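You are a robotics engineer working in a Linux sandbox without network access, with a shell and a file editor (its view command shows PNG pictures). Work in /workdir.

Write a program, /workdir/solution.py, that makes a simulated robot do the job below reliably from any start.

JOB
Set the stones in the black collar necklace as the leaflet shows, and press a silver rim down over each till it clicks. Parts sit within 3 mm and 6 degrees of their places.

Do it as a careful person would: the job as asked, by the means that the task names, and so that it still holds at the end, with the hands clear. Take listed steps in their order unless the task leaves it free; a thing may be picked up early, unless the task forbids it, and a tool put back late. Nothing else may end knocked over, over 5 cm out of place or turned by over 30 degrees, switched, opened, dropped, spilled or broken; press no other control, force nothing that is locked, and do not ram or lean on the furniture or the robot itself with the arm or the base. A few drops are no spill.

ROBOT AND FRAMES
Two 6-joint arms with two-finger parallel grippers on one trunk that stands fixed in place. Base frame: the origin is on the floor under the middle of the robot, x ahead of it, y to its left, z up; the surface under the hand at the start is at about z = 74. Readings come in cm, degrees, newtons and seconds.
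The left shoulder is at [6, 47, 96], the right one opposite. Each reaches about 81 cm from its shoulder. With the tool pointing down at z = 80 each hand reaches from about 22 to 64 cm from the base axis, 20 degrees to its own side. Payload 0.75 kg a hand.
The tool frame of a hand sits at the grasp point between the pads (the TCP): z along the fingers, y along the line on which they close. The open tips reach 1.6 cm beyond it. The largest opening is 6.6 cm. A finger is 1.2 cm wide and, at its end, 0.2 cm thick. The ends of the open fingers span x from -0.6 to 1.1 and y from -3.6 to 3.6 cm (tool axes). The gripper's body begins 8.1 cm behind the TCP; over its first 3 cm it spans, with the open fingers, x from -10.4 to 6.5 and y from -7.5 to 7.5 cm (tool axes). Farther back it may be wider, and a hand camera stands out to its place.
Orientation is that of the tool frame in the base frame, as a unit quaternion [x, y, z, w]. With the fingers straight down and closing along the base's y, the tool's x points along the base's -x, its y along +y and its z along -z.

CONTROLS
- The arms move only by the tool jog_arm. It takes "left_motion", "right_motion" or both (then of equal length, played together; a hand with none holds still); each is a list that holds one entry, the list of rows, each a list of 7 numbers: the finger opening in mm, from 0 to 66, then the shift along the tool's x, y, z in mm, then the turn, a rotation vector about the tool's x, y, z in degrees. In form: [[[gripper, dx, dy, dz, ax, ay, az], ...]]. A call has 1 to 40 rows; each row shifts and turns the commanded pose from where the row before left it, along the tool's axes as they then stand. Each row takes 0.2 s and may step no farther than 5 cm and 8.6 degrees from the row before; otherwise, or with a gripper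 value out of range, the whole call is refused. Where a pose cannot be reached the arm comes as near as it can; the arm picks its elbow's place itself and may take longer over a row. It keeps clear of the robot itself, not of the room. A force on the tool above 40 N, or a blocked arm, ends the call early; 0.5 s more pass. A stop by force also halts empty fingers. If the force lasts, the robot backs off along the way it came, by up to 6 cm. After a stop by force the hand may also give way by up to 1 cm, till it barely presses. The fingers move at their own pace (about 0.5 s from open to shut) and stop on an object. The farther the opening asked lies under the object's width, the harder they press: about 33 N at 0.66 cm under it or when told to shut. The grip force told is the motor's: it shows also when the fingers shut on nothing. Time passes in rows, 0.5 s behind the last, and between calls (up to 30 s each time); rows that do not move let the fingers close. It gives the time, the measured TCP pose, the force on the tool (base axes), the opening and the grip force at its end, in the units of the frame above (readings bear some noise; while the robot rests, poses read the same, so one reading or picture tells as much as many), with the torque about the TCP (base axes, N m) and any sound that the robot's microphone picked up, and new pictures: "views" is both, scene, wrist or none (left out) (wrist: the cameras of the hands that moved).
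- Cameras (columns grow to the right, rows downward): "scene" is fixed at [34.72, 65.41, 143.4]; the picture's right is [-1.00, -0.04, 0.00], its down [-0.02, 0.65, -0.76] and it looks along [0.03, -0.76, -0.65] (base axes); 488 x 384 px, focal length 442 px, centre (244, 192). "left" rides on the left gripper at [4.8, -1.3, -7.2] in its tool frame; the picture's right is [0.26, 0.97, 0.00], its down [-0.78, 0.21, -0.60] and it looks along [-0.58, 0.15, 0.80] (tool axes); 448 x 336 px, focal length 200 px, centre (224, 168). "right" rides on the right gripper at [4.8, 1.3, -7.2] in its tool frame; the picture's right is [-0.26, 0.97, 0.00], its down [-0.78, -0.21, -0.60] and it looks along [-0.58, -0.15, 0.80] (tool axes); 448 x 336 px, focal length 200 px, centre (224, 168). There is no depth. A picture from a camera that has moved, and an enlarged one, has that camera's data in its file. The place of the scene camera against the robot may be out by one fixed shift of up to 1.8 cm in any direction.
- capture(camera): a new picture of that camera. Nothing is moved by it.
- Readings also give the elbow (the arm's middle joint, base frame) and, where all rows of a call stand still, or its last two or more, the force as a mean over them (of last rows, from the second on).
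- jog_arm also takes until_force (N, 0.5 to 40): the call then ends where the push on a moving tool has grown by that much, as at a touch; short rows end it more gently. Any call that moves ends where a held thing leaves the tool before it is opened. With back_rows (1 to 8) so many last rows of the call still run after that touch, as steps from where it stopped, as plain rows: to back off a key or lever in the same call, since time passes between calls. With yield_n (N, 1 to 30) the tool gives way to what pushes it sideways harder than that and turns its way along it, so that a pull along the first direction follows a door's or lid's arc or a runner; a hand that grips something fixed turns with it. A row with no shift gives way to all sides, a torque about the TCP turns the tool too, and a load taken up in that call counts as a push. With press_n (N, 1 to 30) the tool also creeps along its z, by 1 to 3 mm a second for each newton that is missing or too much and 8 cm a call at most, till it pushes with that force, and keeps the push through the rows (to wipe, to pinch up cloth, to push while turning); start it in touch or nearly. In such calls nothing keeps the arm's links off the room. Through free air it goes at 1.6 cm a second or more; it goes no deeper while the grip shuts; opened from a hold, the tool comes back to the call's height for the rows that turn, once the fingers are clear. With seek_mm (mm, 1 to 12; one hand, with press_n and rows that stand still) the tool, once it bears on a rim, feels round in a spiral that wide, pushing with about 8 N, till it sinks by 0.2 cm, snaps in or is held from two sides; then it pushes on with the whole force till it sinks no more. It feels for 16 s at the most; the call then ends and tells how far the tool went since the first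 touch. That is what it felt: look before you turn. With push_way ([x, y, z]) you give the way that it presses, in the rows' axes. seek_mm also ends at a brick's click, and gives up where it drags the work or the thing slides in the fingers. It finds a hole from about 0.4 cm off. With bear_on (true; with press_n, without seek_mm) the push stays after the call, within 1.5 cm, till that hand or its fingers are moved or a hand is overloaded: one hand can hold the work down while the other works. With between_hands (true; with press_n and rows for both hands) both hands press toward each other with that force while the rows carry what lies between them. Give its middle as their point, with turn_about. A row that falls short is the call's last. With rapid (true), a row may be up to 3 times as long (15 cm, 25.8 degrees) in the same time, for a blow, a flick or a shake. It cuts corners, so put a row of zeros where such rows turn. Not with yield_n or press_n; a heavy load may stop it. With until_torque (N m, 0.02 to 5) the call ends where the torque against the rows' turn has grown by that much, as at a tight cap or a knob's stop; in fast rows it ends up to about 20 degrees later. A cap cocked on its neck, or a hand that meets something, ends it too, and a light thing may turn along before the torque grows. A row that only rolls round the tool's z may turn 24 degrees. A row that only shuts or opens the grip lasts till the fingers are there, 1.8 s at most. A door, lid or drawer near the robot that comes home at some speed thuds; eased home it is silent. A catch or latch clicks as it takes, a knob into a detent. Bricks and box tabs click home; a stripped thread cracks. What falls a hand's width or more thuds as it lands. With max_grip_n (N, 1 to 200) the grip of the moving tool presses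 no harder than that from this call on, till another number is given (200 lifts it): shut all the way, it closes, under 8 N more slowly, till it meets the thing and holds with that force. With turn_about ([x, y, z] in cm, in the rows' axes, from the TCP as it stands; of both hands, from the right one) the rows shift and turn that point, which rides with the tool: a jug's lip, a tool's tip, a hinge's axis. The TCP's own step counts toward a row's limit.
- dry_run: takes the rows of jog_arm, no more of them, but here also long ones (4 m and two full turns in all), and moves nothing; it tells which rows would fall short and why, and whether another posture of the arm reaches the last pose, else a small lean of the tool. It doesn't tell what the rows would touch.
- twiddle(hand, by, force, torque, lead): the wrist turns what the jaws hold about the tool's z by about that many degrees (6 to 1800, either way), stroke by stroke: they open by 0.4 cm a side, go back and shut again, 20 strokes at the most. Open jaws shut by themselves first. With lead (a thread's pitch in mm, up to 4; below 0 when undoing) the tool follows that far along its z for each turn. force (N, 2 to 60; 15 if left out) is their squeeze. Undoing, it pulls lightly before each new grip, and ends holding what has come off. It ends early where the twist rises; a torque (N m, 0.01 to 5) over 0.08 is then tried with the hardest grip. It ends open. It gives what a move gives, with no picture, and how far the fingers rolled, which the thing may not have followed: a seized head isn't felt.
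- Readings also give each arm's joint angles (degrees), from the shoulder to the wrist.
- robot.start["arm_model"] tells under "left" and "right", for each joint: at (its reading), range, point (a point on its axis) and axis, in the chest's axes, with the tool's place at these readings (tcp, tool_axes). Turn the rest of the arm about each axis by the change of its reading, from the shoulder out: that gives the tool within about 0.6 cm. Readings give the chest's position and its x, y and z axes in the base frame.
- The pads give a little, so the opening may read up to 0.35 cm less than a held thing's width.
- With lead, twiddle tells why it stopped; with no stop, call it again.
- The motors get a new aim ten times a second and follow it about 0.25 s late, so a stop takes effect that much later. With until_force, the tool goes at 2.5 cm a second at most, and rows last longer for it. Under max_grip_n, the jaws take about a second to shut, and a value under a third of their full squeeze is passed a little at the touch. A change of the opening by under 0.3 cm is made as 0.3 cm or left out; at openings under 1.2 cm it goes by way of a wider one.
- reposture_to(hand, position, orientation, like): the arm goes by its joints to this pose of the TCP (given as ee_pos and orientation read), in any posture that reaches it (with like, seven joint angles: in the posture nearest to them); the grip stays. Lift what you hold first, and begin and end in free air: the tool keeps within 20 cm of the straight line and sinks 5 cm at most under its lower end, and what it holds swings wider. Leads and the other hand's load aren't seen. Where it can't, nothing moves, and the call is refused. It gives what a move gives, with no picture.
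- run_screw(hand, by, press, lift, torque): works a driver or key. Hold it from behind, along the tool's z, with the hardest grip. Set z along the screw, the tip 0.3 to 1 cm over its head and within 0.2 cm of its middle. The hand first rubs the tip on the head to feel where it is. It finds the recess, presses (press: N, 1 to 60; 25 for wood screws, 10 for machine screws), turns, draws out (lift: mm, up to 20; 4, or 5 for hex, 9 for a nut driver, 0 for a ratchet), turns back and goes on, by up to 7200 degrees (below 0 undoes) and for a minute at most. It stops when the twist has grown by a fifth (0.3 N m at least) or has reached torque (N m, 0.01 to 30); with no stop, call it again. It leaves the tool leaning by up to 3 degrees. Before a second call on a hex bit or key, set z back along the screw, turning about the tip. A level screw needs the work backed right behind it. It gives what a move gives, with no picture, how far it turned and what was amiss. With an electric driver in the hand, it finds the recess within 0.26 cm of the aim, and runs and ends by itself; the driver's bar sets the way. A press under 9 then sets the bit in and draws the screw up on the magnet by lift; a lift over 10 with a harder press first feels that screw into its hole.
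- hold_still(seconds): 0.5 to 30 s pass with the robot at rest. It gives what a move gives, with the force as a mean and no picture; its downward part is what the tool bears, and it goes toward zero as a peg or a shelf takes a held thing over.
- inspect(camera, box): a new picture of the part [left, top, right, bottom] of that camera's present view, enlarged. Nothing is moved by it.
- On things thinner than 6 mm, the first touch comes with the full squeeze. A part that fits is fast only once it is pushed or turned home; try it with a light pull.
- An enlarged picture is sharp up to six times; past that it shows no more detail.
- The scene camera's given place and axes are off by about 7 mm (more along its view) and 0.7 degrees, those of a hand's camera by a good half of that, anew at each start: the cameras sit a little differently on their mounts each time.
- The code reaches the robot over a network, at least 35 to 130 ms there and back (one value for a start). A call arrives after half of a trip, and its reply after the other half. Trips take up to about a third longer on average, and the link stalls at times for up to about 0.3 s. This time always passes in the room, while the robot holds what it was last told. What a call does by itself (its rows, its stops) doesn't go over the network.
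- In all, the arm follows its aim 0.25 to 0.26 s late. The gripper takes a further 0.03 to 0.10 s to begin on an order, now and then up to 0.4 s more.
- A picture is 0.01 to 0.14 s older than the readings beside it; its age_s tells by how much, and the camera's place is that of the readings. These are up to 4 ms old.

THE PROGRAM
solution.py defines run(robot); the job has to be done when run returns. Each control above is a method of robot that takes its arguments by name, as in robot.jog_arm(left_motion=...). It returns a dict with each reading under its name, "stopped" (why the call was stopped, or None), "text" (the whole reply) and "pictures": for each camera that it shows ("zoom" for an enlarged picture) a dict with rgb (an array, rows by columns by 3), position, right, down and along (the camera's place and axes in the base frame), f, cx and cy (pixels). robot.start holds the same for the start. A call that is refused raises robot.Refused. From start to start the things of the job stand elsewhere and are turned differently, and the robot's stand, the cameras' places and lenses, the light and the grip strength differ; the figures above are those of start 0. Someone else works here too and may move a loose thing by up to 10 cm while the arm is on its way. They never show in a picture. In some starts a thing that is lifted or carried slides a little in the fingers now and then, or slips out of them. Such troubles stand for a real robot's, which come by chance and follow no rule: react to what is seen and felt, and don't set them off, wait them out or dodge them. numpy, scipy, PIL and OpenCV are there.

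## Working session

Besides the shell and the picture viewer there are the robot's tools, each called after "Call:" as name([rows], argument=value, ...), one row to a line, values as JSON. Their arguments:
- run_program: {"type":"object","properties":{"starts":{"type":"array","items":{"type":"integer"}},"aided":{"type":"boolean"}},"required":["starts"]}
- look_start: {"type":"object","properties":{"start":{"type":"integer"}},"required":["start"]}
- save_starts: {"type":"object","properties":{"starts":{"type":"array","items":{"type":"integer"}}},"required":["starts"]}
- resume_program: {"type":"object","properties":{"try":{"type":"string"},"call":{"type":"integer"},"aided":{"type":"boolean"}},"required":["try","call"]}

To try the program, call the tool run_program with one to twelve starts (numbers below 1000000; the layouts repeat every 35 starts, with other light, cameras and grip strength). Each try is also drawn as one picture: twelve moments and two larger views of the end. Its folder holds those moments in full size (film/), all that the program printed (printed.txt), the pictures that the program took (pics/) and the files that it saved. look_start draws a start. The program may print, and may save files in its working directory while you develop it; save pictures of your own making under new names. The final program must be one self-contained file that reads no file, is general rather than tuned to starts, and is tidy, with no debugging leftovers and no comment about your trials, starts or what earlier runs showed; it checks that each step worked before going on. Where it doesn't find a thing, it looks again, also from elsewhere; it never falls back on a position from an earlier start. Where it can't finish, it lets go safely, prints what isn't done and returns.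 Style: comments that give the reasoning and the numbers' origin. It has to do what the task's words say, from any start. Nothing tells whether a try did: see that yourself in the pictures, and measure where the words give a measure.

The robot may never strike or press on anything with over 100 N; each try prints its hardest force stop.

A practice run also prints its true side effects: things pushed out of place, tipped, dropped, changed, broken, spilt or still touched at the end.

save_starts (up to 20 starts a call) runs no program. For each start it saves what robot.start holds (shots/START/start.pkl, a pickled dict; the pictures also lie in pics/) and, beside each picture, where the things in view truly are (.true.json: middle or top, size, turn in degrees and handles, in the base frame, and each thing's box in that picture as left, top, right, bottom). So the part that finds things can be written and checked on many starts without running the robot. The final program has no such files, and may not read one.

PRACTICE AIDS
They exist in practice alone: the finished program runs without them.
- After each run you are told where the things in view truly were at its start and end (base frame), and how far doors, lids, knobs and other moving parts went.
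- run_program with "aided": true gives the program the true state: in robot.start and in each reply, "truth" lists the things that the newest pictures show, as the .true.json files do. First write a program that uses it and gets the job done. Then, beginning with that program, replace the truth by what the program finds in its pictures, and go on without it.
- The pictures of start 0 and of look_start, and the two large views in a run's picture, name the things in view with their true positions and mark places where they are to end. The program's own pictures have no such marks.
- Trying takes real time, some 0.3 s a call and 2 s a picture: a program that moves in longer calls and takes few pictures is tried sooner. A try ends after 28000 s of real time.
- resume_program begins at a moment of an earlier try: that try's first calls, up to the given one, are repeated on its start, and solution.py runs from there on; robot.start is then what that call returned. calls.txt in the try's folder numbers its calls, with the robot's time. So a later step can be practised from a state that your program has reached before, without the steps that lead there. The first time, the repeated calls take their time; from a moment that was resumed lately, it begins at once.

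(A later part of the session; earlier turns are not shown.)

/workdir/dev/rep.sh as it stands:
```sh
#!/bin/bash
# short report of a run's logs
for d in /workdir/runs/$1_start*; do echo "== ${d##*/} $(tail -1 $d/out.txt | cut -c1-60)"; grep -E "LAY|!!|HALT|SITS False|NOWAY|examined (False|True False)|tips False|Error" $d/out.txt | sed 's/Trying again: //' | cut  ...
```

Call:
run_program(starts=[128,129,130,131,132,133,134,135,136,137,138,139])

```text
start 128: the program ran to its end; ended at 1086 s after 712 calls; force stops 0; side effects: none; picture: runs/049_start128/film.png
truly, at the start (base frame, cm): large purple stone middle [42.0, -9.8, 74.7], turned -108.0 degrees; medium teal stone middle [51.9, 34.3, 74.6], turned 157.0 degrees; medium teal stone middle [41.0, 10.5, 74.6], turned -114.0 degrees; small red stone middle [35.1, 19.4, 74.6], turned -25.0 degrees; small red stone middle [49.0, 6.9, 75.7], turned -159.0 degrees; tiny blue stone middle [52.9, -12.3, 75.6], turned 53.0 degrees; tiny blue stone middle [34.3, 10.2, 74.5], turned 65.0 degrees; large silver rim middle [52.4, -28.5, 75.3], turned -129.0 degrees; medium silver rim middle [63.7, -19.2, 75.5], turned -109.0 degrees; medium silver rim middle [43.5, -21.7, 74.4], turned -55.0 degrees; small silver rim middle [64.8, -30.9, 74.4], turned 38.0 degrees; small silver rim middle [58.4, -23.9, 75.5], turned -103.0 degrees; tiny silver rim middle [63.6, 12.7, 75.5], turned -180.0 degrees; tiny silver rim middle [47.2, -0.4, 75.5], turned 132.0 degrees; medium yellow stone middle [51.0, 18.8, 75.7], turned -90.0 degrees; black collar necklace middle [60.2, 0.0, 75.5], turned -90.0 degrees
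truly, at the end (base frame, cm): large purple stone middle [54.1, 0.0, 76.2], turned -26.0 degrees; medium teal stone middle [55.0, 3.6, 76.1], turned -74.0 degrees; medium teal stone middle [55.0, -3.6, 76.1], turned 175.0 degrees; small red stone middle [57.1, 6.2, 76.1], turned -136.0 degrees; small red stone middle [57.2, -6.2, 76.1], turned -180.0 degrees; tiny blue stone middle [59.9, -7.6, 76.0], turned 108.0 degrees; tiny blue stone middle [59.9, 7.6, 76.0], turned -32.0 degrees; large silver rim middle [54.2, 0.0, 75.9], turned 15.0 degrees; medium silver rim middle [55.0, 3.6, 75.9], turned -115.0 degrees; medium silver rim middle [55.0, -3.6, 75.9], turned 61.0 degrees; small silver rim middle [57.1, -6.2, 75.9], turned 71.0 degrees; small silver rim middle [57.1, 6.2, 75.9], turned 18.0 degrees; tiny silver rim middle [59.9, 7.6, 75.9], turned -125.0 degrees; tiny silver rim middle [59.9, -7.6, 75.9], turned 127.0 degrees; black collar necklace middle [60.2, 0.0, 75.5], turned -90.0 degrees; medium yellow stone middle [51.0, 18.8, 75.7], turned -90.0 degrees

start 129: the program ran to its end; ended at 1020 s after 691 calls; force stops 0; side effects: none; picture: runs/049_start129/film.png
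truly, at the start (base frame, cm): large purple stone middle [54.3, 25.4, 75.8], turned -32.0 degrees; medium teal stone middle [28.6, 13.0, 74.6], turned 33.0 degrees; medium teal stone middle [35.7, 6.7, 74.6], turned -71.0 degrees; small red stone middle [64.5, 24.5, 75.7], turned 64.0 degrees; small red stone middle [51.3, 13.9, 75.7], turned 24.0 degrees; tiny blue stone middle [38.7, 19.7, 74.8], turned 90.0 degrees; tiny blue stone middle [34.1, 16.2, 74.5], turned 89.0 degrees; large silver rim middle [40.8, -21.6, 75.2], turned 13.0 degrees; medium silver rim middle [43.6, 9.8, 75.5], turned -134.0 degrees; medium silver rim middle [61.9, -15.7, 75.5], turned 16.0 degrees; small silver rim middle [48.3, -25.2, 75.5], turned 167.0 degrees; small silver rim middle [32.9, -5.8, 74.4], turned -22.0 degrees; tiny silver rim middle [39.0, -7.9, 74.4], turned -89.0 degrees; tiny silver rim middle [38.4, -16.0, 74.4], turned -98.0 degrees; medium yellow stone middle [46.0, 18.8, 75.7], turned -90.0 degrees; black collar necklace middle [55.2, 0.0, 75.5], turned -90.0 degrees
truly, at the end (base frame, cm): large purple stone middle [49.1, 0.1, 76.2], turned -128.0 degrees; medium teal stone middle [50.1, 3.7, 76.1], turned -73.0 degrees; medium teal stone middle [50.0, -3.5, 76.1], turned -149.0 degrees; small red stone middle [52.2, 6.2, 76.1], turned 39.0 degrees; small red stone middle [52.1, -6.2, 76.1], turned -70.0 degrees; tiny blue stone middle [55.0, 7.6, 76.0], turned 123.0 degrees; tiny blue stone middle [54.8, -7.6, 76.0], turned 73.0 degrees; large silver rim middle [49.2, 0.1, 75.9], turned -138.0 degrees; medium silver rim middle [50.1, 3.7, 75.9], turned -63.0 degrees; medium silver rim middle [50.0, -3.5, 75.9], turned 101.0 degrees; small silver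 rim middle [52.1, -6.1, 75.9], turned 89.0 degrees; small silver rim middle [52.2, 6.2, 75.9], turned 118.0 degrees; tiny silver rim middle [55.0, 7.6, 75.9], turned -64.0 degrees; tiny silver rim middle [54.8, -7.6, 75.9], turned 102.0 degrees; black collar necklace middle [55.2, 0.0, 75.5], turned -91.0 degrees; collar stone board middle [53.5, 0.0, 74.8], turned -90.0 degrees

start 130: the program ran to its end; ended at 1233 s after 812 calls; force stops 0; side effects: none; picture: runs/049_start130/film.png
truly, at the start (base frame, cm): large purple stone middle [41.9, 4.9, 75.8], turned 103.0 degrees; medium teal stone middle [60.1, 13.9, 75.7], turned -14.0 degrees; medium teal stone middle [26.8, 8.1, 74.6], turned 8.0 degrees; small red stone middle [62.8, 22.0, 75.7], turned 22.0 degrees; small red stone middle [47.0, 31.8, 74.6], turned 48.0 degrees; tiny blue stone middle [60.3, 6.7, 75.6], turned 153.0 degrees; tiny blue stone middle [54.8, 12.3, 75.6], turned 159.0 degrees; large silver rim middle [60.9, -24.6, 75.5], turned -55.0 degrees; medium silver rim middle [41.0, -39.2, 74.4], turned -54.0 degrees; medium silver rim middle [40.9, -2.5, 75.2], turned 22.0 degrees; small silver rim middle [48.5, -30.9, 75.5], turned -47.0 degrees; small silver rim middle [44.8, -21.6, 75.5], turned 28.0 degrees; tiny silver rim middle [48.7, -39.3, 74.4], turned -8.0 degrees; tiny silver rim middle [57.5, -32.3, 75.5], turned 152.0 degrees; black collar necklace middle [55.2, -5.0, 75.5], turned -90.0 degrees; collar stone board middle [53.5, -5.0, 74.8], turned -90.0 degrees
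truly, at the end (base frame, cm): large purple stone middle [49.1, -5.1, 76.2], turned 36.0 degrees; medium teal stone middle [49.9, -1.5, 76.1], turned -13.0 degrees; medium teal stone middle [50.0, -8.7, 76.1], turned -86.0 degrees; small red stone middle [52.0, 1.1, 76.1], turned -61.0 degrees; small red stone middle [52.2, -11.3, 76.1], turned -149.0 degrees; tiny blue stone middle [55.0, -12.7, 76.0], turned -81.0 degrees; tiny blue stone middle [54.7, 2.5, 76.0], turned -86.0 degrees; large silver rim middle [49.1, -5.2, 75.9], turned -37.0 degrees; medium silver rim middle [50.1, -8.8, 75.9], turned -127.0 degrees; medium silver rim middle [49.9, -1.6, 75.9], turned -96.0 degrees; small silver rim middle [52.3, -11.3, 75.9], turned -125.0 degrees; small silver rim middle [52.0, 1.1, 75.9], turned -102.0 degrees; tiny silver rim middle [55.1, -12.7, 75.9], turned -162.0 degrees; tiny silver rim middle [54.7, 2.5, 75.9], turned 83.0 degrees; black collar necklace middle [55.2, -5.1, 75.5], turned -89.0 degrees; collar stone board middle [53.5, -5.0, 74.8], turned -90.0 degrees

start 131: the program ran to its end; ended at 1032 s after 689 calls; force stops 0; side effects: none; picture: runs/049_start131/film.png
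truly, at the start (base frame, cm): large purple stone middle [39.9, 20.3, 74.7], turned -156.0 degrees; medium teal stone middle [49.8, 32.7, 74.6], turned 8.0 degrees; medium teal stone middle [27.8, 17.2, 74.6], turned 155.0 degrees; small red stone middle [40.2, -1.4, 74.6], turned 18.0 degrees; small red stone middle [63.3, 12.5, 75.7], turned 37.0 degrees; tiny blue stone middle [49.0, -18.1, 75.6], turned 164.0 degrees; tiny blue stone middle [57.9, 32.3, 74.5], turned -64.0 degrees; large silver rim middle [33.8, -19.2, 74.4], turned -14.0 degrees; medium silver rim middle [42.3, -17.8, 75.5], turned 33.0 degrees; medium silver rim middle [33.8, 9.2, 74.4], turned -38.0 degrees; small silver rim middle [56.3, -17.9, 75.5], turned -72.0 degrees; small silver rim middle [42.9, 3.3, 75.5], turned 169.0 degrees; tiny silver rim middle [58.0, -24.2, 75.5], turned -176.0 degrees; tiny silver rim middle [36.7, -7.4, 74.4], turned 51.0 degrees; black collar necklace middle [55.2, 0.0, 75.5], turned -90.0 degrees; collar stone board middle [53.5, 0.0, 74.8], turned -90.0 degrees
truly, at the end (base frame, cm): large purple stone middle [49.1, -0.1, 76.2], turned 4.0 degrees; medium teal stone middle [49.9, 3.5, 76.1], turned 133.0 degrees; medium teal stone middle [50.0, -3.7, 76.1], turned 29.0 degrees; small red stone middle [52.2, -6.2, 76.1], turned 42.0 degrees; small red stone middle [52.0, 6.1, 76.1], turned 46.0 degrees; tiny blue stone middle [55.0, -7.6, 76.0], turned 55.0 degrees; tiny blue stone middle [54.7, 7.6, 76.0], turned 26.0 degrees; large silver rim middle [49.1, -0.1, 75.9], turned 98.0 degrees; medium silver rim middle [50.0, -3.7, 75.9], turned -154.0 degrees; medium silver rim middle [49.9, 3.5, 75.9], turned 165.0 degrees; small silver rim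 middle [52.2, -6.2, 75.9], turned -85.0 degrees; small silver rim middle [52.0, 6.1, 75.9], turned -167.0 degrees; tiny silver rim middle [55.0, -7.6, 75.9], turned 145.0 degrees; tiny silver rim middle [54.7, 7.6, 75.9], turned 133.0 degrees; black collar necklace middle [55.2, 0.0, 75.5], turned -89.0 degrees; collar stone board middle [53.5, 0.0, 74.8], turned -90.0 degrees

start 132: the program ran to its end; ended at 998 s after 722 calls; force stops 0; side effects: none; picture: runs/049_start132/film.png
truly, at the start (base frame, cm): large purple stone middle [37.0, 12.4, 75.8], turned -146.0 degrees; medium teal stone middle [55.9, 19.3, 75.7], turned 117.0 degrees; medium teal stone middle [50.2, 26.2, 75.7], turned 20.0 degrees; small red stone middle [49.8, 34.3, 74.6], turned -1.0 degrees; small red stone middle [45.2, 32.4, 74.6], turned 163.0 degrees; tiny blue stone middle [29.2, 18.5, 74.5], turned -65.0 degrees; tiny blue stone middle [31.4, 13.0, 74.5], turned -79.0 degrees; large silver rim middle [35.1, -13.0, 75.0], turned 98.0 degrees; medium silver rim middle [31.6, -6.2, 74.4], turned 45.0 degrees; medium silver rim middle [30.3, 4.3, 74.4], turned -66.0 degrees; small silver rim middle [58.3, -20.0, 75.5], turned 4.0 degrees; tiny silver rim middle [35.8, -21.7, 75.1], turned -129.0 degrees; tiny silver rim middle [36.7, -27.7, 75.1], turned -117.0 degrees; medium yellow stone middle [41.0, 18.8, 75.7], turned -90.0 degrees; black collar necklace middle [50.2, 0.0, 75.5], turned -90.0 degrees; small green stone middle [54.0, 24.1, 75.7], turned -90.0 degrees
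truly, at the end (base frame, cm): large purple stone middle [44.1, 0.2, 76.2], turned 94.0 degrees; medium teal stone middle [44.9, -3.4, 76.1], turned 79.0 degrees; medium teal stone middle [45.0, 3.7, 76.1], turned 60.0 degrees; small red stone middle [47.2, 6.3, 76.1], turned -86.0 degrees; small red stone middle [46.9, -6.1, 76.1], turned -102.0 degrees; tiny blue stone middle [50.0, 7.7, 76.0], turned -172.0 degrees; tiny blue stone middle [49.7, -7.5, 76.0], turned -94.0 degrees; large silver rim middle [44.1, 0.1, 75.9], turned -50.0 degrees; medium silver rim middle [44.9, -3.5, 75.9], turned 106.0 degrees; medium silver rim middle [45.0, 3.7, 75.9], turned -130.0 degrees; small silver rim middle [47.0, -6.1, 75.9], turned 106.0 degrees; small silver rim middle [47.2, 6.3, 75.9], turned -40.0 degrees; tiny silver rim middle [49.7, -7.6, 76.0], turned 58.0 degrees; tiny silver rim middle [49.9, 7.6, 75.9], turned 51.0 degrees; black collar necklace middle [50.2, 0.0, 75.5], turned -91.0 degrees; collar stone board middle [48.5, 0.0, 74.8], turned -90.0 degrees

start 133: the program ran to its end; ended at 1286 s after 859 calls; force stops 0; side effects: none; picture: runs/049_start133/film.png
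truly, at the start (base frame, cm): large purple stone middle [42.1, 6.9, 75.8], turned -70.0 degrees; medium teal stone middle [42.1, 39.0, 74.6], turned 113.0 degrees; medium teal stone middle [43.2, 12.0, 75.7], turned 119.0 degrees; small red stone middle [42.4, 30.0, 75.7], turned -11.0 degrees; small red stone middle [52.0, 17.2, 75.7], turned 123.0 degrees; tiny blue stone middle [42.7, 20.3, 75.6], turned 169.0 degrees; tiny blue stone middle [44.8, 16.0, 75.6], turned -6.0 degrees; large silver rim middle [62.7, -27.0, 74.4], turned -22.0 degrees; medium silver rim middle [40.8, -13.8, 75.2], turned 130.0 degrees; medium silver rim middle [57.3, -19.1, 75.5], turned -112.0 degrees; small silver rim middle [58.2, -14.1, 75.5], turned -117.0 degrees; small silver rim middle [64.1, -15.9, 75.5], turned -135.0 degrees; tiny silver rim middle [40.8, -1.3, 75.1], turned 5.0 degrees; tiny silver rim middle [30.4, -21.1, 74.4], turned 75.0 degrees; medium yellow stone middle [46.0, 23.8, 75.7], turned -90.0 degrees; small green stone middle [59.0, 29.1, 75.7], turned -90.0 degrees
truly, at the end (base frame, cm): large purple stone middle [48.6, 4.4, 76.3], turned -178.0 degrees; medium teal stone middle [49.2, 8.0, 76.3], turned -160.0 degrees; medium teal stone middle [49.7, 0.9, 76.2], turned -3.0 degrees; small red stone middle [51.1, 10.7, 76.4], turned 144.0 degrees; small red stone middle [52.0, -1.5, 76.2], turned 27.0 degrees; tiny blue stone middle [53.8, 12.3, 76.5], turned 16.0 degrees; tiny blue stone middle [54.8, -2.8, 76.3], turned -95.0 degrees; large silver rim middle [48.6, 4.4, 76.0], turned 34.0 degrees; medium silver rim middle [49.2, 8.1, 76.1], turned -147.0 degrees; medium silver rim middle [49.7, 0.9, 76.0], turned -60.0 degrees; small silver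 rim middle [51.2, 10.8, 76.3], turned -130.0 degrees; small silver rim middle [52.0, -1.5, 76.1], turned -51.0 degrees; tiny silver rim middle [53.8, 12.4, 76.4], turned -170.0 degrees; tiny silver rim middle [54.8, -2.8, 76.2], turned -163.0 degrees; medium yellow stone middle [46.0, 23.9, 75.7], turned -90.0 degrees; black collar necklace middle [54.7, 4.8, 75.8], turned -86.0 degrees

start 134: the program ran to its end; ended at 1049 s after 734 calls; force stops 0; side effects: none; picture: runs/049_start134/film.png
truly, at the start (base frame, cm): large purple stone middle [53.8, 33.8, 74.7], turned -169.0 degrees; medium teal stone middle [58.0, -17.5, 75.7], turned -163.0 degrees; medium teal stone middle [32.6, -6.9, 74.6], turned -151.0 degrees; small red stone middle [68.4, 27.8, 74.6], turned -94.0 degrees; small red stone middle [65.1, -12.2, 75.7], turned 103.0 degrees; tiny blue stone middle [28.0, 15.1, 74.5], turned 125.0 degrees; tiny blue stone middle [60.7, 20.1, 75.6], turned -30.0 degrees; large silver rim middle [63.3, -22.9, 75.5], turned 170.0 degrees; medium silver rim middle [53.5, -23.6, 75.5], turned -125.0 degrees; medium silver rim middle [43.7, -8.7, 75.5], turned 161.0 degrees; small silver rim middle [40.8, -1.2, 75.1], turned -16.0 degrees; small silver rim middle [61.9, -32.7, 74.4], turned -47.0 degrees; tiny silver rim middle [32.4, -13.4, 74.4], turned -40.0 degrees; tiny silver rim middle [46.9, -18.1, 75.5], turned 91.0 degrees; medium yellow stone middle [46.0, 18.8, 75.7], turned -90.0 degrees; black collar necklace middle [55.2, 0.0, 75.5], turned -90.0 degrees
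truly, at the end (base frame, cm): large purple stone middle [49.2, 0.3, 76.2], turned 11.0 degrees; medium teal stone middle [49.9, -3.3, 76.1], turned -154.0 degrees; medium teal stone middle [50.1, 3.8, 76.1], turned -132.0 degrees; small red stone middle [52.4, 6.4, 76.1], turned -110.0 degrees; small red stone middle [51.9, -6.0, 76.1], turned 76.0 degrees; tiny blue stone middle [54.6, -7.5, 76.0], turned 52.0 degrees; tiny blue stone middle [55.2, 7.6, 76.0], turned -38.0 degrees; large silver rim middle [49.1, 0.3, 75.9], turned -174.0 degrees; medium silver rim middle [49.9, -3.3, 75.9], turned 16.0 degrees; medium silver rim middle [50.1, 3.8, 75.9], turned -89.0 degrees; small silver rim middle [52.4, 6.3, 75.9], turned 91.0 degrees; small silver rim middle [51.9, -6.0, 75.9], turned -28.0 degrees; tiny silver rim middle [55.2, 7.6, 75.9], turned 73.0 degrees; tiny silver rim middle [54.6, -7.5, 75.9], turned -55.0 degrees; black collar necklace middle [55.2, 0.0, 75.5], turned -92.0 degrees; collar stone board middle [53.5, 0.0, 74.8], turned -90.0 degrees

start 135: the program ran to its end; ended at 1058 s after 729 calls; force stops 0; side effects: none; picture: runs/049_start135/film.png
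truly, at the start (base frame, cm): large purple stone middle [52.5, 35.6, 74.7], turned -118.0 degrees; medium teal stone middle [60.3, 20.8, 75.7], turned -84.0 degrees; medium teal stone middle [43.3, 13.4, 74.6], turned 174.0 degrees; small red stone middle [60.1, 31.1, 75.7], turned -124.0 degrees; small red stone middle [68.6, 24.9, 75.7], turned 20.0 degrees; tiny blue stone middle [35.1, 13.6, 74.5], turned -143.0 degrees; tiny blue stone middle [44.0, 19.3, 74.5], turned -79.0 degrees; large silver rim middle [63.7, -13.6, 75.5], turned -71.0 degrees; medium silver rim middle [48.3, -19.7, 75.5], turned -111.0 degrees; medium silver rim middle [45.9, -14.7, 75.2], turned -101.0 degrees; small silver rim middle [46.0, -5.5, 75.2], turned -150.0 degrees; small silver rim middle [51.7, 18.6, 75.5], turned -162.0 degrees; tiny silver rim middle [42.6, 0.6, 74.4], turned -18.0 degrees; tiny silver rim middle [60.5, -32.7, 74.4], turned -13.0 degrees; medium yellow stone middle [51.0, 23.8, 75.7], turned -90.0 degrees; small green stone middle [64.0, 29.1, 75.7], turned -90.0 degrees
truly, at the end (base frame, cm): large purple stone middle [54.1, 5.4, 76.2], turned -37.0 degrees; medium teal stone middle [55.2, 9.0, 76.1], turned -99.0 degrees; medium teal stone middle [54.8, 1.8, 76.1], turned 87.0 degrees; small red stone middle [57.4, 11.5, 76.1], turned -91.0 degrees; small red stone middle [56.8, -0.9, 76.1], turned -20.0 degrees; tiny blue stone middle [59.5, -2.4, 76.0], turned -175.0 degrees; tiny blue stone middle [60.2, 12.7, 76.0], turned 89.0 degrees; large silver rim middle [54.1, 5.4, 75.9], turned 173.0 degrees; medium silver rim middle [54.8, 1.8, 75.9], turned 141.0 degrees; medium silver rim middle [55.1, 8.9, 75.9], turned -38.0 degrees; small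 silver rim middle [56.8, -0.9, 75.9], turned 73.0 degrees; small silver rim middle [57.4, 11.4, 75.9], turned 57.0 degrees; tiny silver rim middle [60.2, 12.7, 75.9], turned -8.0 degrees; tiny silver rim middle [59.5, -2.5, 75.9], turned 80.0 degrees; black collar necklace middle [60.2, 5.1, 75.5], turned -93.0 degrees; collar stone board middle [58.5, 5.0, 74.8], turned -90.0 degrees

start 136: the program ran to its end; ended at 1253 s after 820 calls; force stops 0; side effects: none; picture: runs/049_start136/film.png
truly, at the start (base frame, cm): large purple stone middle [47.1, 23.4, 75.8], turned -27.0 degrees; medium teal stone middle [27.1, 13.9, 74.6], turned 131.0 degrees; medium teal stone middle [28.7, 25.8, 74.6], turned -121.0 degrees; small red stone middle [35.8, -2.4, 75.1], turned -107.0 degrees; small red stone middle [27.7, -8.8, 74.6], turned 96.0 degrees; tiny blue stone middle [59.1, -12.2, 75.6], turned -165.0 degrees; tiny blue stone middle [44.4, 35.4, 74.5], turned -38.0 degrees; large silver rim middle [27.8, -27.7, 74.4], turned -153.0 degrees; medium silver rim middle [51.1, -38.6, 74.4], turned 147.0 degrees; medium silver rim middle [58.9, 13.5, 75.5], turned 161.0 degrees; small silver rim middle [30.7, -13.3, 74.4], turned 73.0 degrees; small silver rim middle [50.2, -31.7, 74.4], turned 17.0 degrees; tiny silver rim middle [43.3, -30.4, 74.4], turned 47.0 degrees; tiny silver rim middle [37.3, -17.9, 75.5], turned -114.0 degrees; medium yellow stone middle [41.0, 18.8, 75.7], turned -90.0 degrees; small green stone middle [54.0, 24.1, 75.7], turned -90.0 degrees
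truly, at the end (base frame, cm): large purple stone middle [44.2, 0.2, 76.2], turned -165.0 degrees; medium teal stone middle [45.0, -3.4, 76.1], turned 5.0 degrees; medium teal stone middle [45.1, 3.8, 76.1], turned 111.0 degrees; small red stone middle [47.3, 6.3, 76.1], turned 102.0 degrees; small red stone middle [47.0, -6.1, 76.1], turned -146.0 degrees; tiny blue stone middle [49.7, -7.6, 76.0], turned -102.0 degrees; tiny blue stone middle [50.0, 7.6, 76.0], turned 173.0 degrees; large silver rim middle [44.2, 0.2, 75.9], turned -36.0 degrees; medium silver rim middle [45.0, -3.5, 75.9], turned -21.0 degrees; medium silver rim middle [45.1, 3.7, 75.9], turned 91.0 degrees; small silver rim middle [47.3, 6.3, 75.9], turned -155.0 degrees; small silver rim middle [47.0, -6.1, 75.9], turned -176.0 degrees; tiny silver rim middle [49.7, -7.6, 75.9], turned -95.0 degrees; tiny silver rim middle [50.0, 7.6, 75.9], turned 113.0 degrees; black collar necklace middle [50.2, 0.0, 75.5], turned -91.0 degrees; collar stone board middle [48.5, 0.0, 74.8], turned -90.0 degrees

start 137: the program ran to its end; ended at 939 s after 632 calls; force stops 0; side effects: none; picture: runs/049_start137/film.png
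truly, at the start (base frame, cm): large purple stone middle [38.7, 3.0, 75.8], turned 20.0 degrees; medium teal stone middle [29.2, -26.8, 74.6], turned 121.0 degrees; medium teal stone middle [58.6, 12.4, 75.7], turned 57.0 degrees; small red stone middle [47.4, 22.4, 74.6], turned -29.0 degrees; small red stone middle [34.9, 18.9, 74.6], turned -4.0 degrees; tiny blue stone middle [27.6, -19.6, 74.5], turned -140.0 degrees; tiny blue stone middle [40.3, 14.9, 75.6], turned 123.0 degrees; large silver rim middle [36.6, -32.6, 75.5], turned 177.0 degrees; medium silver rim middle [54.6, -29.9, 75.5], turned 141.0 degrees; medium silver rim middle [54.6, -34.9, 75.5], turned -179.0 degrees; small silver rim middle [43.4, -29.2, 75.5], turned 147.0 degrees; small silver rim middle [59.2, -22.3, 75.5], turned 137.0 degrees; tiny silver rim middle [48.7, -45.4, 74.4], turned -106.0 degrees; tiny silver rim middle [37.5, -15.3, 75.5], turned -71.0 degrees; medium yellow stone middle [41.0, 8.8, 75.7], turned -90.0 degrees; small green stone middle [54.0, 14.1, 75.7], turned -90.0 degrees
truly, at the end (base frame, cm): large purple stone middle [44.2, -10.1, 76.2], turned 73.0 degrees; medium teal stone middle [45.0, -13.6, 76.1], turned 2.0 degrees; medium teal stone middle [45.0, -6.5, 76.1], turned 29.0 degrees; small red stone middle [47.1, -3.9, 76.1], turned -164.0 degrees; small red stone middle [47.2, -16.2, 76.1], turned 133.0 degrees; tiny blue stone middle [49.9, -17.6, 76.0], turned -20.0 degrees; tiny blue stone middle [49.8, -2.4, 76.0], turned 3.0 degrees; large silver rim middle [44.1, -10.0, 75.9], turned 37.0 degrees; medium silver rim middle [45.0, -6.4, 75.9], turned -52.0 degrees; medium silver rim middle [45.0, -13.6, 75.9], turned 61.0 degrees;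 small silver rim middle [47.1, -16.2, 75.9], turned -170.0 degrees; small silver rim middle [47.1, -3.8, 75.9], turned 156.0 degrees; tiny silver rim middle [49.9, -17.6, 75.9], turned -60.0 degrees; tiny silver rim middle [49.8, -2.4, 75.9], turned 33.0 degrees; black collar necklace middle [50.2, -10.0, 75.5], turned -90.0 degrees; collar stone board middle [48.5, -10.0, 74.8], turned -90.0 degrees

start 138: the program ran to its end; ended at 1156 s after 792 calls; force stops 0; side effects: none; picture: runs/049_start138/film.png
truly, at the start (base frame, cm): large purple stone middle [45.0, 17.8, 75.8], turned -180.0 degrees; medium teal stone middle [54.2, 17.5, 75.7], turned -100.0 degrees; medium teal stone middle [34.0, 10.5, 74.6], turned -87.0 degrees; small red stone middle [50.3, 38.3, 74.6], turned -82.0 degrees; small red stone middle [36.9, 2.0, 75.7], turned -113.0 degrees; tiny blue stone middle [58.6, 18.5, 75.6], turned 33.0 degrees; tiny blue stone middle [46.8, 35.3, 74.5], turned -82.0 degrees; large silver rim middle [56.1, -20.9, 75.5], turned -159.0 degrees; medium silver rim middle [30.5, -4.7, 74.4], turned 139.0 degrees; medium silver rim middle [39.3, -20.8, 75.5], turned 178.0 degrees; small silver rim middle [42.9, -12.8, 75.5], turned 169.0 degrees; small silver rim middle [31.9, 16.6, 74.4], turned 61.0 degrees; tiny silver rim middle [53.9, -30.2, 74.4], turned 167.0 degrees; tiny silver rim middle [28.2, -11.5, 74.4], turned 87.0 degrees; medium yellow stone middle [41.0, 23.8, 75.7], turned -90.0 degrees; small green stone middle [54.0, 29.1, 75.7], turned -90.0 degrees
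truly, at the end (base frame, cm): large purple stone middle [44.1, 5.1, 76.2], turned -99.0 degrees; medium teal stone middle [45.0, 8.7, 76.1], turned -169.0 degrees; medium teal stone middle [44.9, 1.5, 76.1], turned -48.0 degrees; small red stone middle [47.2, 11.2, 76.1], turned 144.0 degrees; small red stone middle [47.0, -1.1, 76.1], turned 168.0 degrees; tiny blue stone middle [49.8, -2.5, 76.0], turned 5.0 degrees; tiny blue stone middle [49.9, 12.6, 76.0], turned 112.0 degrees; large silver rim middle [44.1, 5.1, 75.9], turned -124.0 degrees; medium silver rim middle [45.0, 8.7, 75.9], turned 106.0 degrees; medium silver rim middle [44.9, 1.5, 75.9], turned 12.0 degrees; small silver rim middle [47.0, -1.1, 75.9], turned 99.0 degrees; small silver rim middle [47.2, 11.2, 75.9], turned -150.0 degrees; tiny silver rim middle [49.8, -2.6, 75.9], turned -91.0 degrees; tiny silver rim middle [49.9, 12.6, 75.9], turned 180.0 degrees; black collar necklace middle [50.2, 5.0, 75.5], turned -91.0 degrees; collar stone board middle [48.5, 5.0, 74.8], turned -90.0 degrees

start 139: the program ran to its end; ended at 1287 s after 857 calls; force stops 0; side effects: none; picture: runs/049_start139/film.png
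truly, at the start (base frame, cm): large purple stone middle [43.6, 35.3, 74.7], turned 63.0 degrees; medium teal stone middle [49.9, -6.8, 75.7], turned 36.0 degrees; medium teal stone middle [52.5, 37.3, 74.6], turned 129.0 degrees; small red stone middle [31.7, 23.5, 74.6], turned -122.0 degrees; small red stone middle [38.6, 25.3, 74.6], turned 42.0 degrees; tiny blue stone middle [47.8, -11.2, 75.6], turned -76.0 degrees; tiny blue stone middle [44.7, 11.2, 75.6], turned -44.0 degrees; large silver rim middle [54.9, -24.0, 75.1], turned 67.0 degrees; medium silver rim middle [60.4, -21.8, 75.5], turned 12.0 degrees; medium silver rim middle [40.9, -17.7, 75.2], turned 77.0 degrees; small silver rim middle [51.2, -14.9, 75.5], turned 6.0 degrees; small silver rim middle [32.9, -2.3, 74.4], turned 123.0 degrees; tiny silver rim middle [60.3, -8.6, 75.5], turned -55.0 degrees; tiny silver rim middle [48.6, -23.8, 75.1], turned 78.0 degrees; medium yellow stone middle [46.0, 23.8, 75.7], turned -90.0 degrees; small green stone middle [59.0, 29.1, 75.7], turned -90.0 degrees
truly, at the end (base frame, cm): large purple stone middle [49.2, 5.2, 76.2], turned -87.0 degrees; medium teal stone middle [50.0, 1.6, 76.1], turned -10.0 degrees; medium teal stone middle [50.1, 8.7, 76.1], turned -41.0 degrees; small red stone middle [52.1, -1.1, 76.1], turned 93.0 degrees; small red stone middle [52.3, 11.3, 76.1], turned 162.0 degrees; tiny blue stone middle [54.7, -2.5, 76.0], turned -19.0 degrees; tiny blue stone middle [55.1, 12.7, 76.0], turned -154.0 degrees; large silver rim middle [49.2, 5.2, 75.9], turned -126.0 degrees; medium silver rim middle [50.0, 1.6, 75.9], turned -1.0 degrees; medium silver rim middle [50.1, 8.7, 75.9], turned -84.0 degrees; small silver rim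 middle [52.1, -1.1, 75.9], turned 58.0 degrees; small silver rim middle [52.3, 11.3, 75.9], turned -160.0 degrees; tiny silver rim middle [55.0, 12.7, 75.9], turned -103.0 degrees; tiny silver rim middle [54.8, -2.5, 75.9], turned -176.0 degrees; black collar necklace middle [55.3, 5.1, 75.5], turned -91.0 degrees; collar stone board middle [53.5, 5.0, 74.8], turned -90.0 degrees
```

```bash
cd /workdir/dev; ./rep.sh 049 170; grep -n -E "press|PRESS" ../runs/049_start133/out.txt | cut -c1-260
```

```text
== 049_start128 1086 END
 203 !! the medium teal stone isn't where it was.
 210 examined False False medium teal stone [41.5 10.4 74.5] T0 
 829   LAY [30.    0.   74.44] tilt 0 lean -9 cost 15.2
 916 !! OFF FACE 0.21 #219 clicked True
== 049_start129 1019 END
 370   LAY [46.   36.   74.55] tilt 10 lean -45 cost 15.6
 789 examined True False medium rim [ 48.6 -25.   75.5] T0 
== 049_start130 1232 END
 324   HALT stopped in row 16 (left hand): the held thing left the tool; the commanded pose is now the [ 2.5 -2.2 -0.7] heard None [50.47 13.7  82.19]
 324 !! stopped in row 16 (left hand): the held thing left the tool; the commanded pose is now the measured one.
 405   LAY [34.   12.   74.98] tilt 93 lean -44 cost 31.9
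 452   LAY [30.    0.   74.65] tilt 10 lean -43 cost 16.3
 542   LAY [30.    0.   74.52] tilt 0 lean 33 cost 15.5
 592   HALT stopped in row 23 (left hand): the held thing left the tool; the commanded pose is now the [-0.3  0.9 -0.6] heard None [54.9   7.86 82.89]
 592 !! stopped in row 23 (left hand): the held thing left the tool; the commanded pose is now the measured one.
 758 !! OFF FACE 0.20 #144 clicked False
 761 !! OFF FACE 0.34 #145 clicked False
 769   press tips False 3:z-0.05,xy0.13,F12/9 (0.68) y0.20 (0.69) y0.34 
 769 !! the large rim didn't click.
== 049_start131 1032 END
== 049_start132  998 END
 516 !! OFF FACE 0.27 #132 clicked True
 819   LAY [ 46.   -20.    75.54] tilt 0 lean 41 cost 14.7
== 049_start133 1285 END
 183   SITS False large purple stone 
 223   SITS False medium teal stone 
 631   LAY [30.    0.   74.31] tilt -10 lean 28 cost 16.1
 769   LAY [30.    0.   74.05] tilt 0 lean 23 cost 15.4
 869 !! OFF FACE 0.33 #216 clicked True
1097   SITS False tiny rim 
1099   SITS False tiny rim 
1099 !! the tiny rim doesn't sit right.
1154 !! the collar isn't where it was.
1214   SITS False tiny rim 
1236 !! the collar isn't where it was.
1253 !! the collar isn't where it was.
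1268 !! the collar isn't where it was.
== 049_start134 1049 END
 212   SITS False large purple stone 
 914   SITS False tiny rim 
 916   SITS False tiny rim 
 916 !! the tiny rim doesn't sit right.
== 049_start135 1058 END
 156 !! the large purple stone isn't where it was.
 161 examined False False large purple stone [53.  35.7 74.5] T0 
 470   LAY [30.    0.   74.37] tilt 0 lean 34 cost 15.8
 603   LAY [30.    0.   74.37] tilt 0 lean 25 cost 15.1
== 049_start136 1253 END
 507   LAY [ 48.   -18.    75.67] tilt 0 lean 27 cost 14.7
 634 !! the medium rim isn't where it was.
 649 examined True False tiny rim [ 48.8 -28.5  75.3] T127 
 658 examined False False large rim [ 39.5 -29.   75.3] T60 
1081   LAY [ 48.   -20.    76.39] tilt 93 lean -50 cost 29.4
1128   LAY [ 48.   -20.    75.87] tilt 10 lean -50 cost 15.6
== 049_start137  938 END
 319   LAY [28.    0.   74.42] tilt 0 lean -15 cost 14.9
 874 !! the collar isn't where it was.
== 049_start138 1156 END
 246   LAY [42.  16.  76.2] tilt 93 lean -55 cost 30.4
 287   LAY [50.   22.   75.59] tilt 0 lean -51 cost 15.2
 500   LAY [42.  16.  75.9] tilt 93 lean -53 cost 30.0
 544   LAY [42.   16.   75.59] tilt 0 lean -52 cost 15.2
 634   LAY [ 44.   -32.    74.49] tilt 0 lean 27 cost 14.5
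== 049_start139 1287 END
 156   SITS False large purple stone 
 424 !! MAKE ROOM large rim [ 54.9 -24.6  75. ] T24
 432 examined True False medium rim [ 58.1 -24.4  75.3] T104 
 470   LAY [ 48.   -34.    74.26] tilt 0 lean 30 cost 14.6
 501 !! MAKE ROOM large rim [ 54.9 -24.6  75. ] T24
 513 examined True False medium rim [ 58.8 -24.6  75. ] T44 
 529   LAY [ 32.   -14.    74.26] tilt 0 lean 25 cost 14.6
 548 !! MAKE ROOM large rim [ 54.9 -24.6  75. ] T24
 556 examined False False tiny rim [ 58.1 -24.1  75. ] T119 
 658   LAY [ 36.   -20.    74.51] tilt -10 lean 31 cost 15.6
 946   LAY [ 44.   -32.    74.26] tilt 0 lean 30 cost 14.5
1094   LAY [30.    0.   74.26] tilt 0 lean 32 cost 15.5
1185 !! OFF FACE 0.22 #281 clicked False
1188 !! OFF FACE 0.36 #282 clicked False
1194   press tips False 3:z-0.02,xy0.02,F4/8 (0.70) y0.22 (0.68) y0.36 
1194   SITS False tiny rim 
1196 !! the tiny rim didn't click.
1214   SITS False tiny rim 
164: 502   press grip False 3:z-0.03,xy0.02,F15/8 7:z-0.03,xy0.03,F6/14 3:z-0.02,xy0.04,F9/9 
169: 502 PRESS large rim cup 0 right lean 33 cost 2.8
174: 518   press tips True 3:z-0.03,xy0.07,F2/10 (0.67) y0.08 10:z-0.12,xy0.07,F10/15 SNAP (0.72) y0.09 
201: 571   press grip False 3:z-0.16,xy0.09,F20/7 7:z-0.18,xy0.13,F12/12 3:z-0.16,xy0.13,F20/8 
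206: 571 PRESS medium rim cup -27 right lean 33 cost 2.4
211: 590   press tips True 3:z-0.03,xy0.03,F6/8 (0.68) y0.01 10:z-0.08,xy0.13,F3/14 (0.65) y0.01 16:z-0.18,xy0.26,F7/18 SNAP (0.68) y0.00 
265: 715   press grip False 3:z-0.04,xy0.04,F3/9 7:z-0.04,xy0.05,F4/12 3:z-0.03,xy0.03,F10/9 
270: 715 PRESS medium rim cup 27 left lean 21 cost 1.5
275: 732   press tips True 3:z-0.02,xy0.01,F9/7 (0.64) y0.09 10:z-0.07,xy0.10,F3/14 (0.56) y0.09 16:z-0.10,xy0.13,F6/21 SNAP (0.67) y0.10 
326: 855   press grip False 3:z-0.05,xy0.00,F0/8 7:z-0.05,xy0.03,F5/13 3:z-0.03,xy0.03,F4/11 
331: 855 PRESS small rim cup 51.45 left lean 21 cost 1.6
336: 876   press tips True 3:z-0.06,xy0.05,F14/6 (0.66) y0.17 10:z-0.10,xy0.04,F4/14 (0.60) y0.17 16:z-0.20,xy0.08,F8/19 SNAP (0.47) y0.33 
358: 939   press grip False 3:z-0.02,xy0.02,F7/9 7:z-0.05,xy0.12,F7/14 3:z-0.02,xy0.12,F6/9 
363: 939 PRESS small rim cup -51.45 right lean 27 cost 2.3
368: 960   press tips True 3:z-0.04,xy0.03,F7/7 (0.67) y0.04 10:z-0.11,xy0.08,F13/13 (0.66) y0.05 16:z-0.15,xy0.19,F8/20 SNAP (0.70) y0.00 
393:1023   press grip False 3:z-0.05,xy0.00,F1/8 7:z-0.05,xy0.03,F11/12 3:z-0.05,xy0.01,F6/8 
398:1023 PRESS tiny rim cup 73.95 left lean 21 cost 1.5
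402:1042   press tips True 3:z-0.03,xy0.01,F4/8 (0.56) y0.07 10:z-0.10,xy0.08,F2/15 (0.53) y0.06 16:z-0.15,xy0.14,F7/21 SNAP (0.60) y0.08 
423:1097   press grip False 3:z-0.02,xy0.04,F1/8 7:z-0.09,xy0.03,F9/10 3:z-0.10,xy0.07,F4/9 
444:1154   press grip False 3:z-0.03,xy0.03,F1/8 7:z-0.48,xy0.26,F4/11 3:z-0.47,xy0.25,F15/9 
462:1214   press grip False 3:z-0.02,xy0.02,F9/9 7:z-0.12,xy0.14,F11/14 3:z-0.12,xy0.15,F9/10 
470:1215 PRESS tiny rim cup -73.95 right lean 33 cost 2.4
474:1232   press tips True 3:z-0.08,xy0.07,F9/8 (0.65) y0.10 10:z-0.16,xy0.20,F13/12 SNAP (0.63) y0.10 
```

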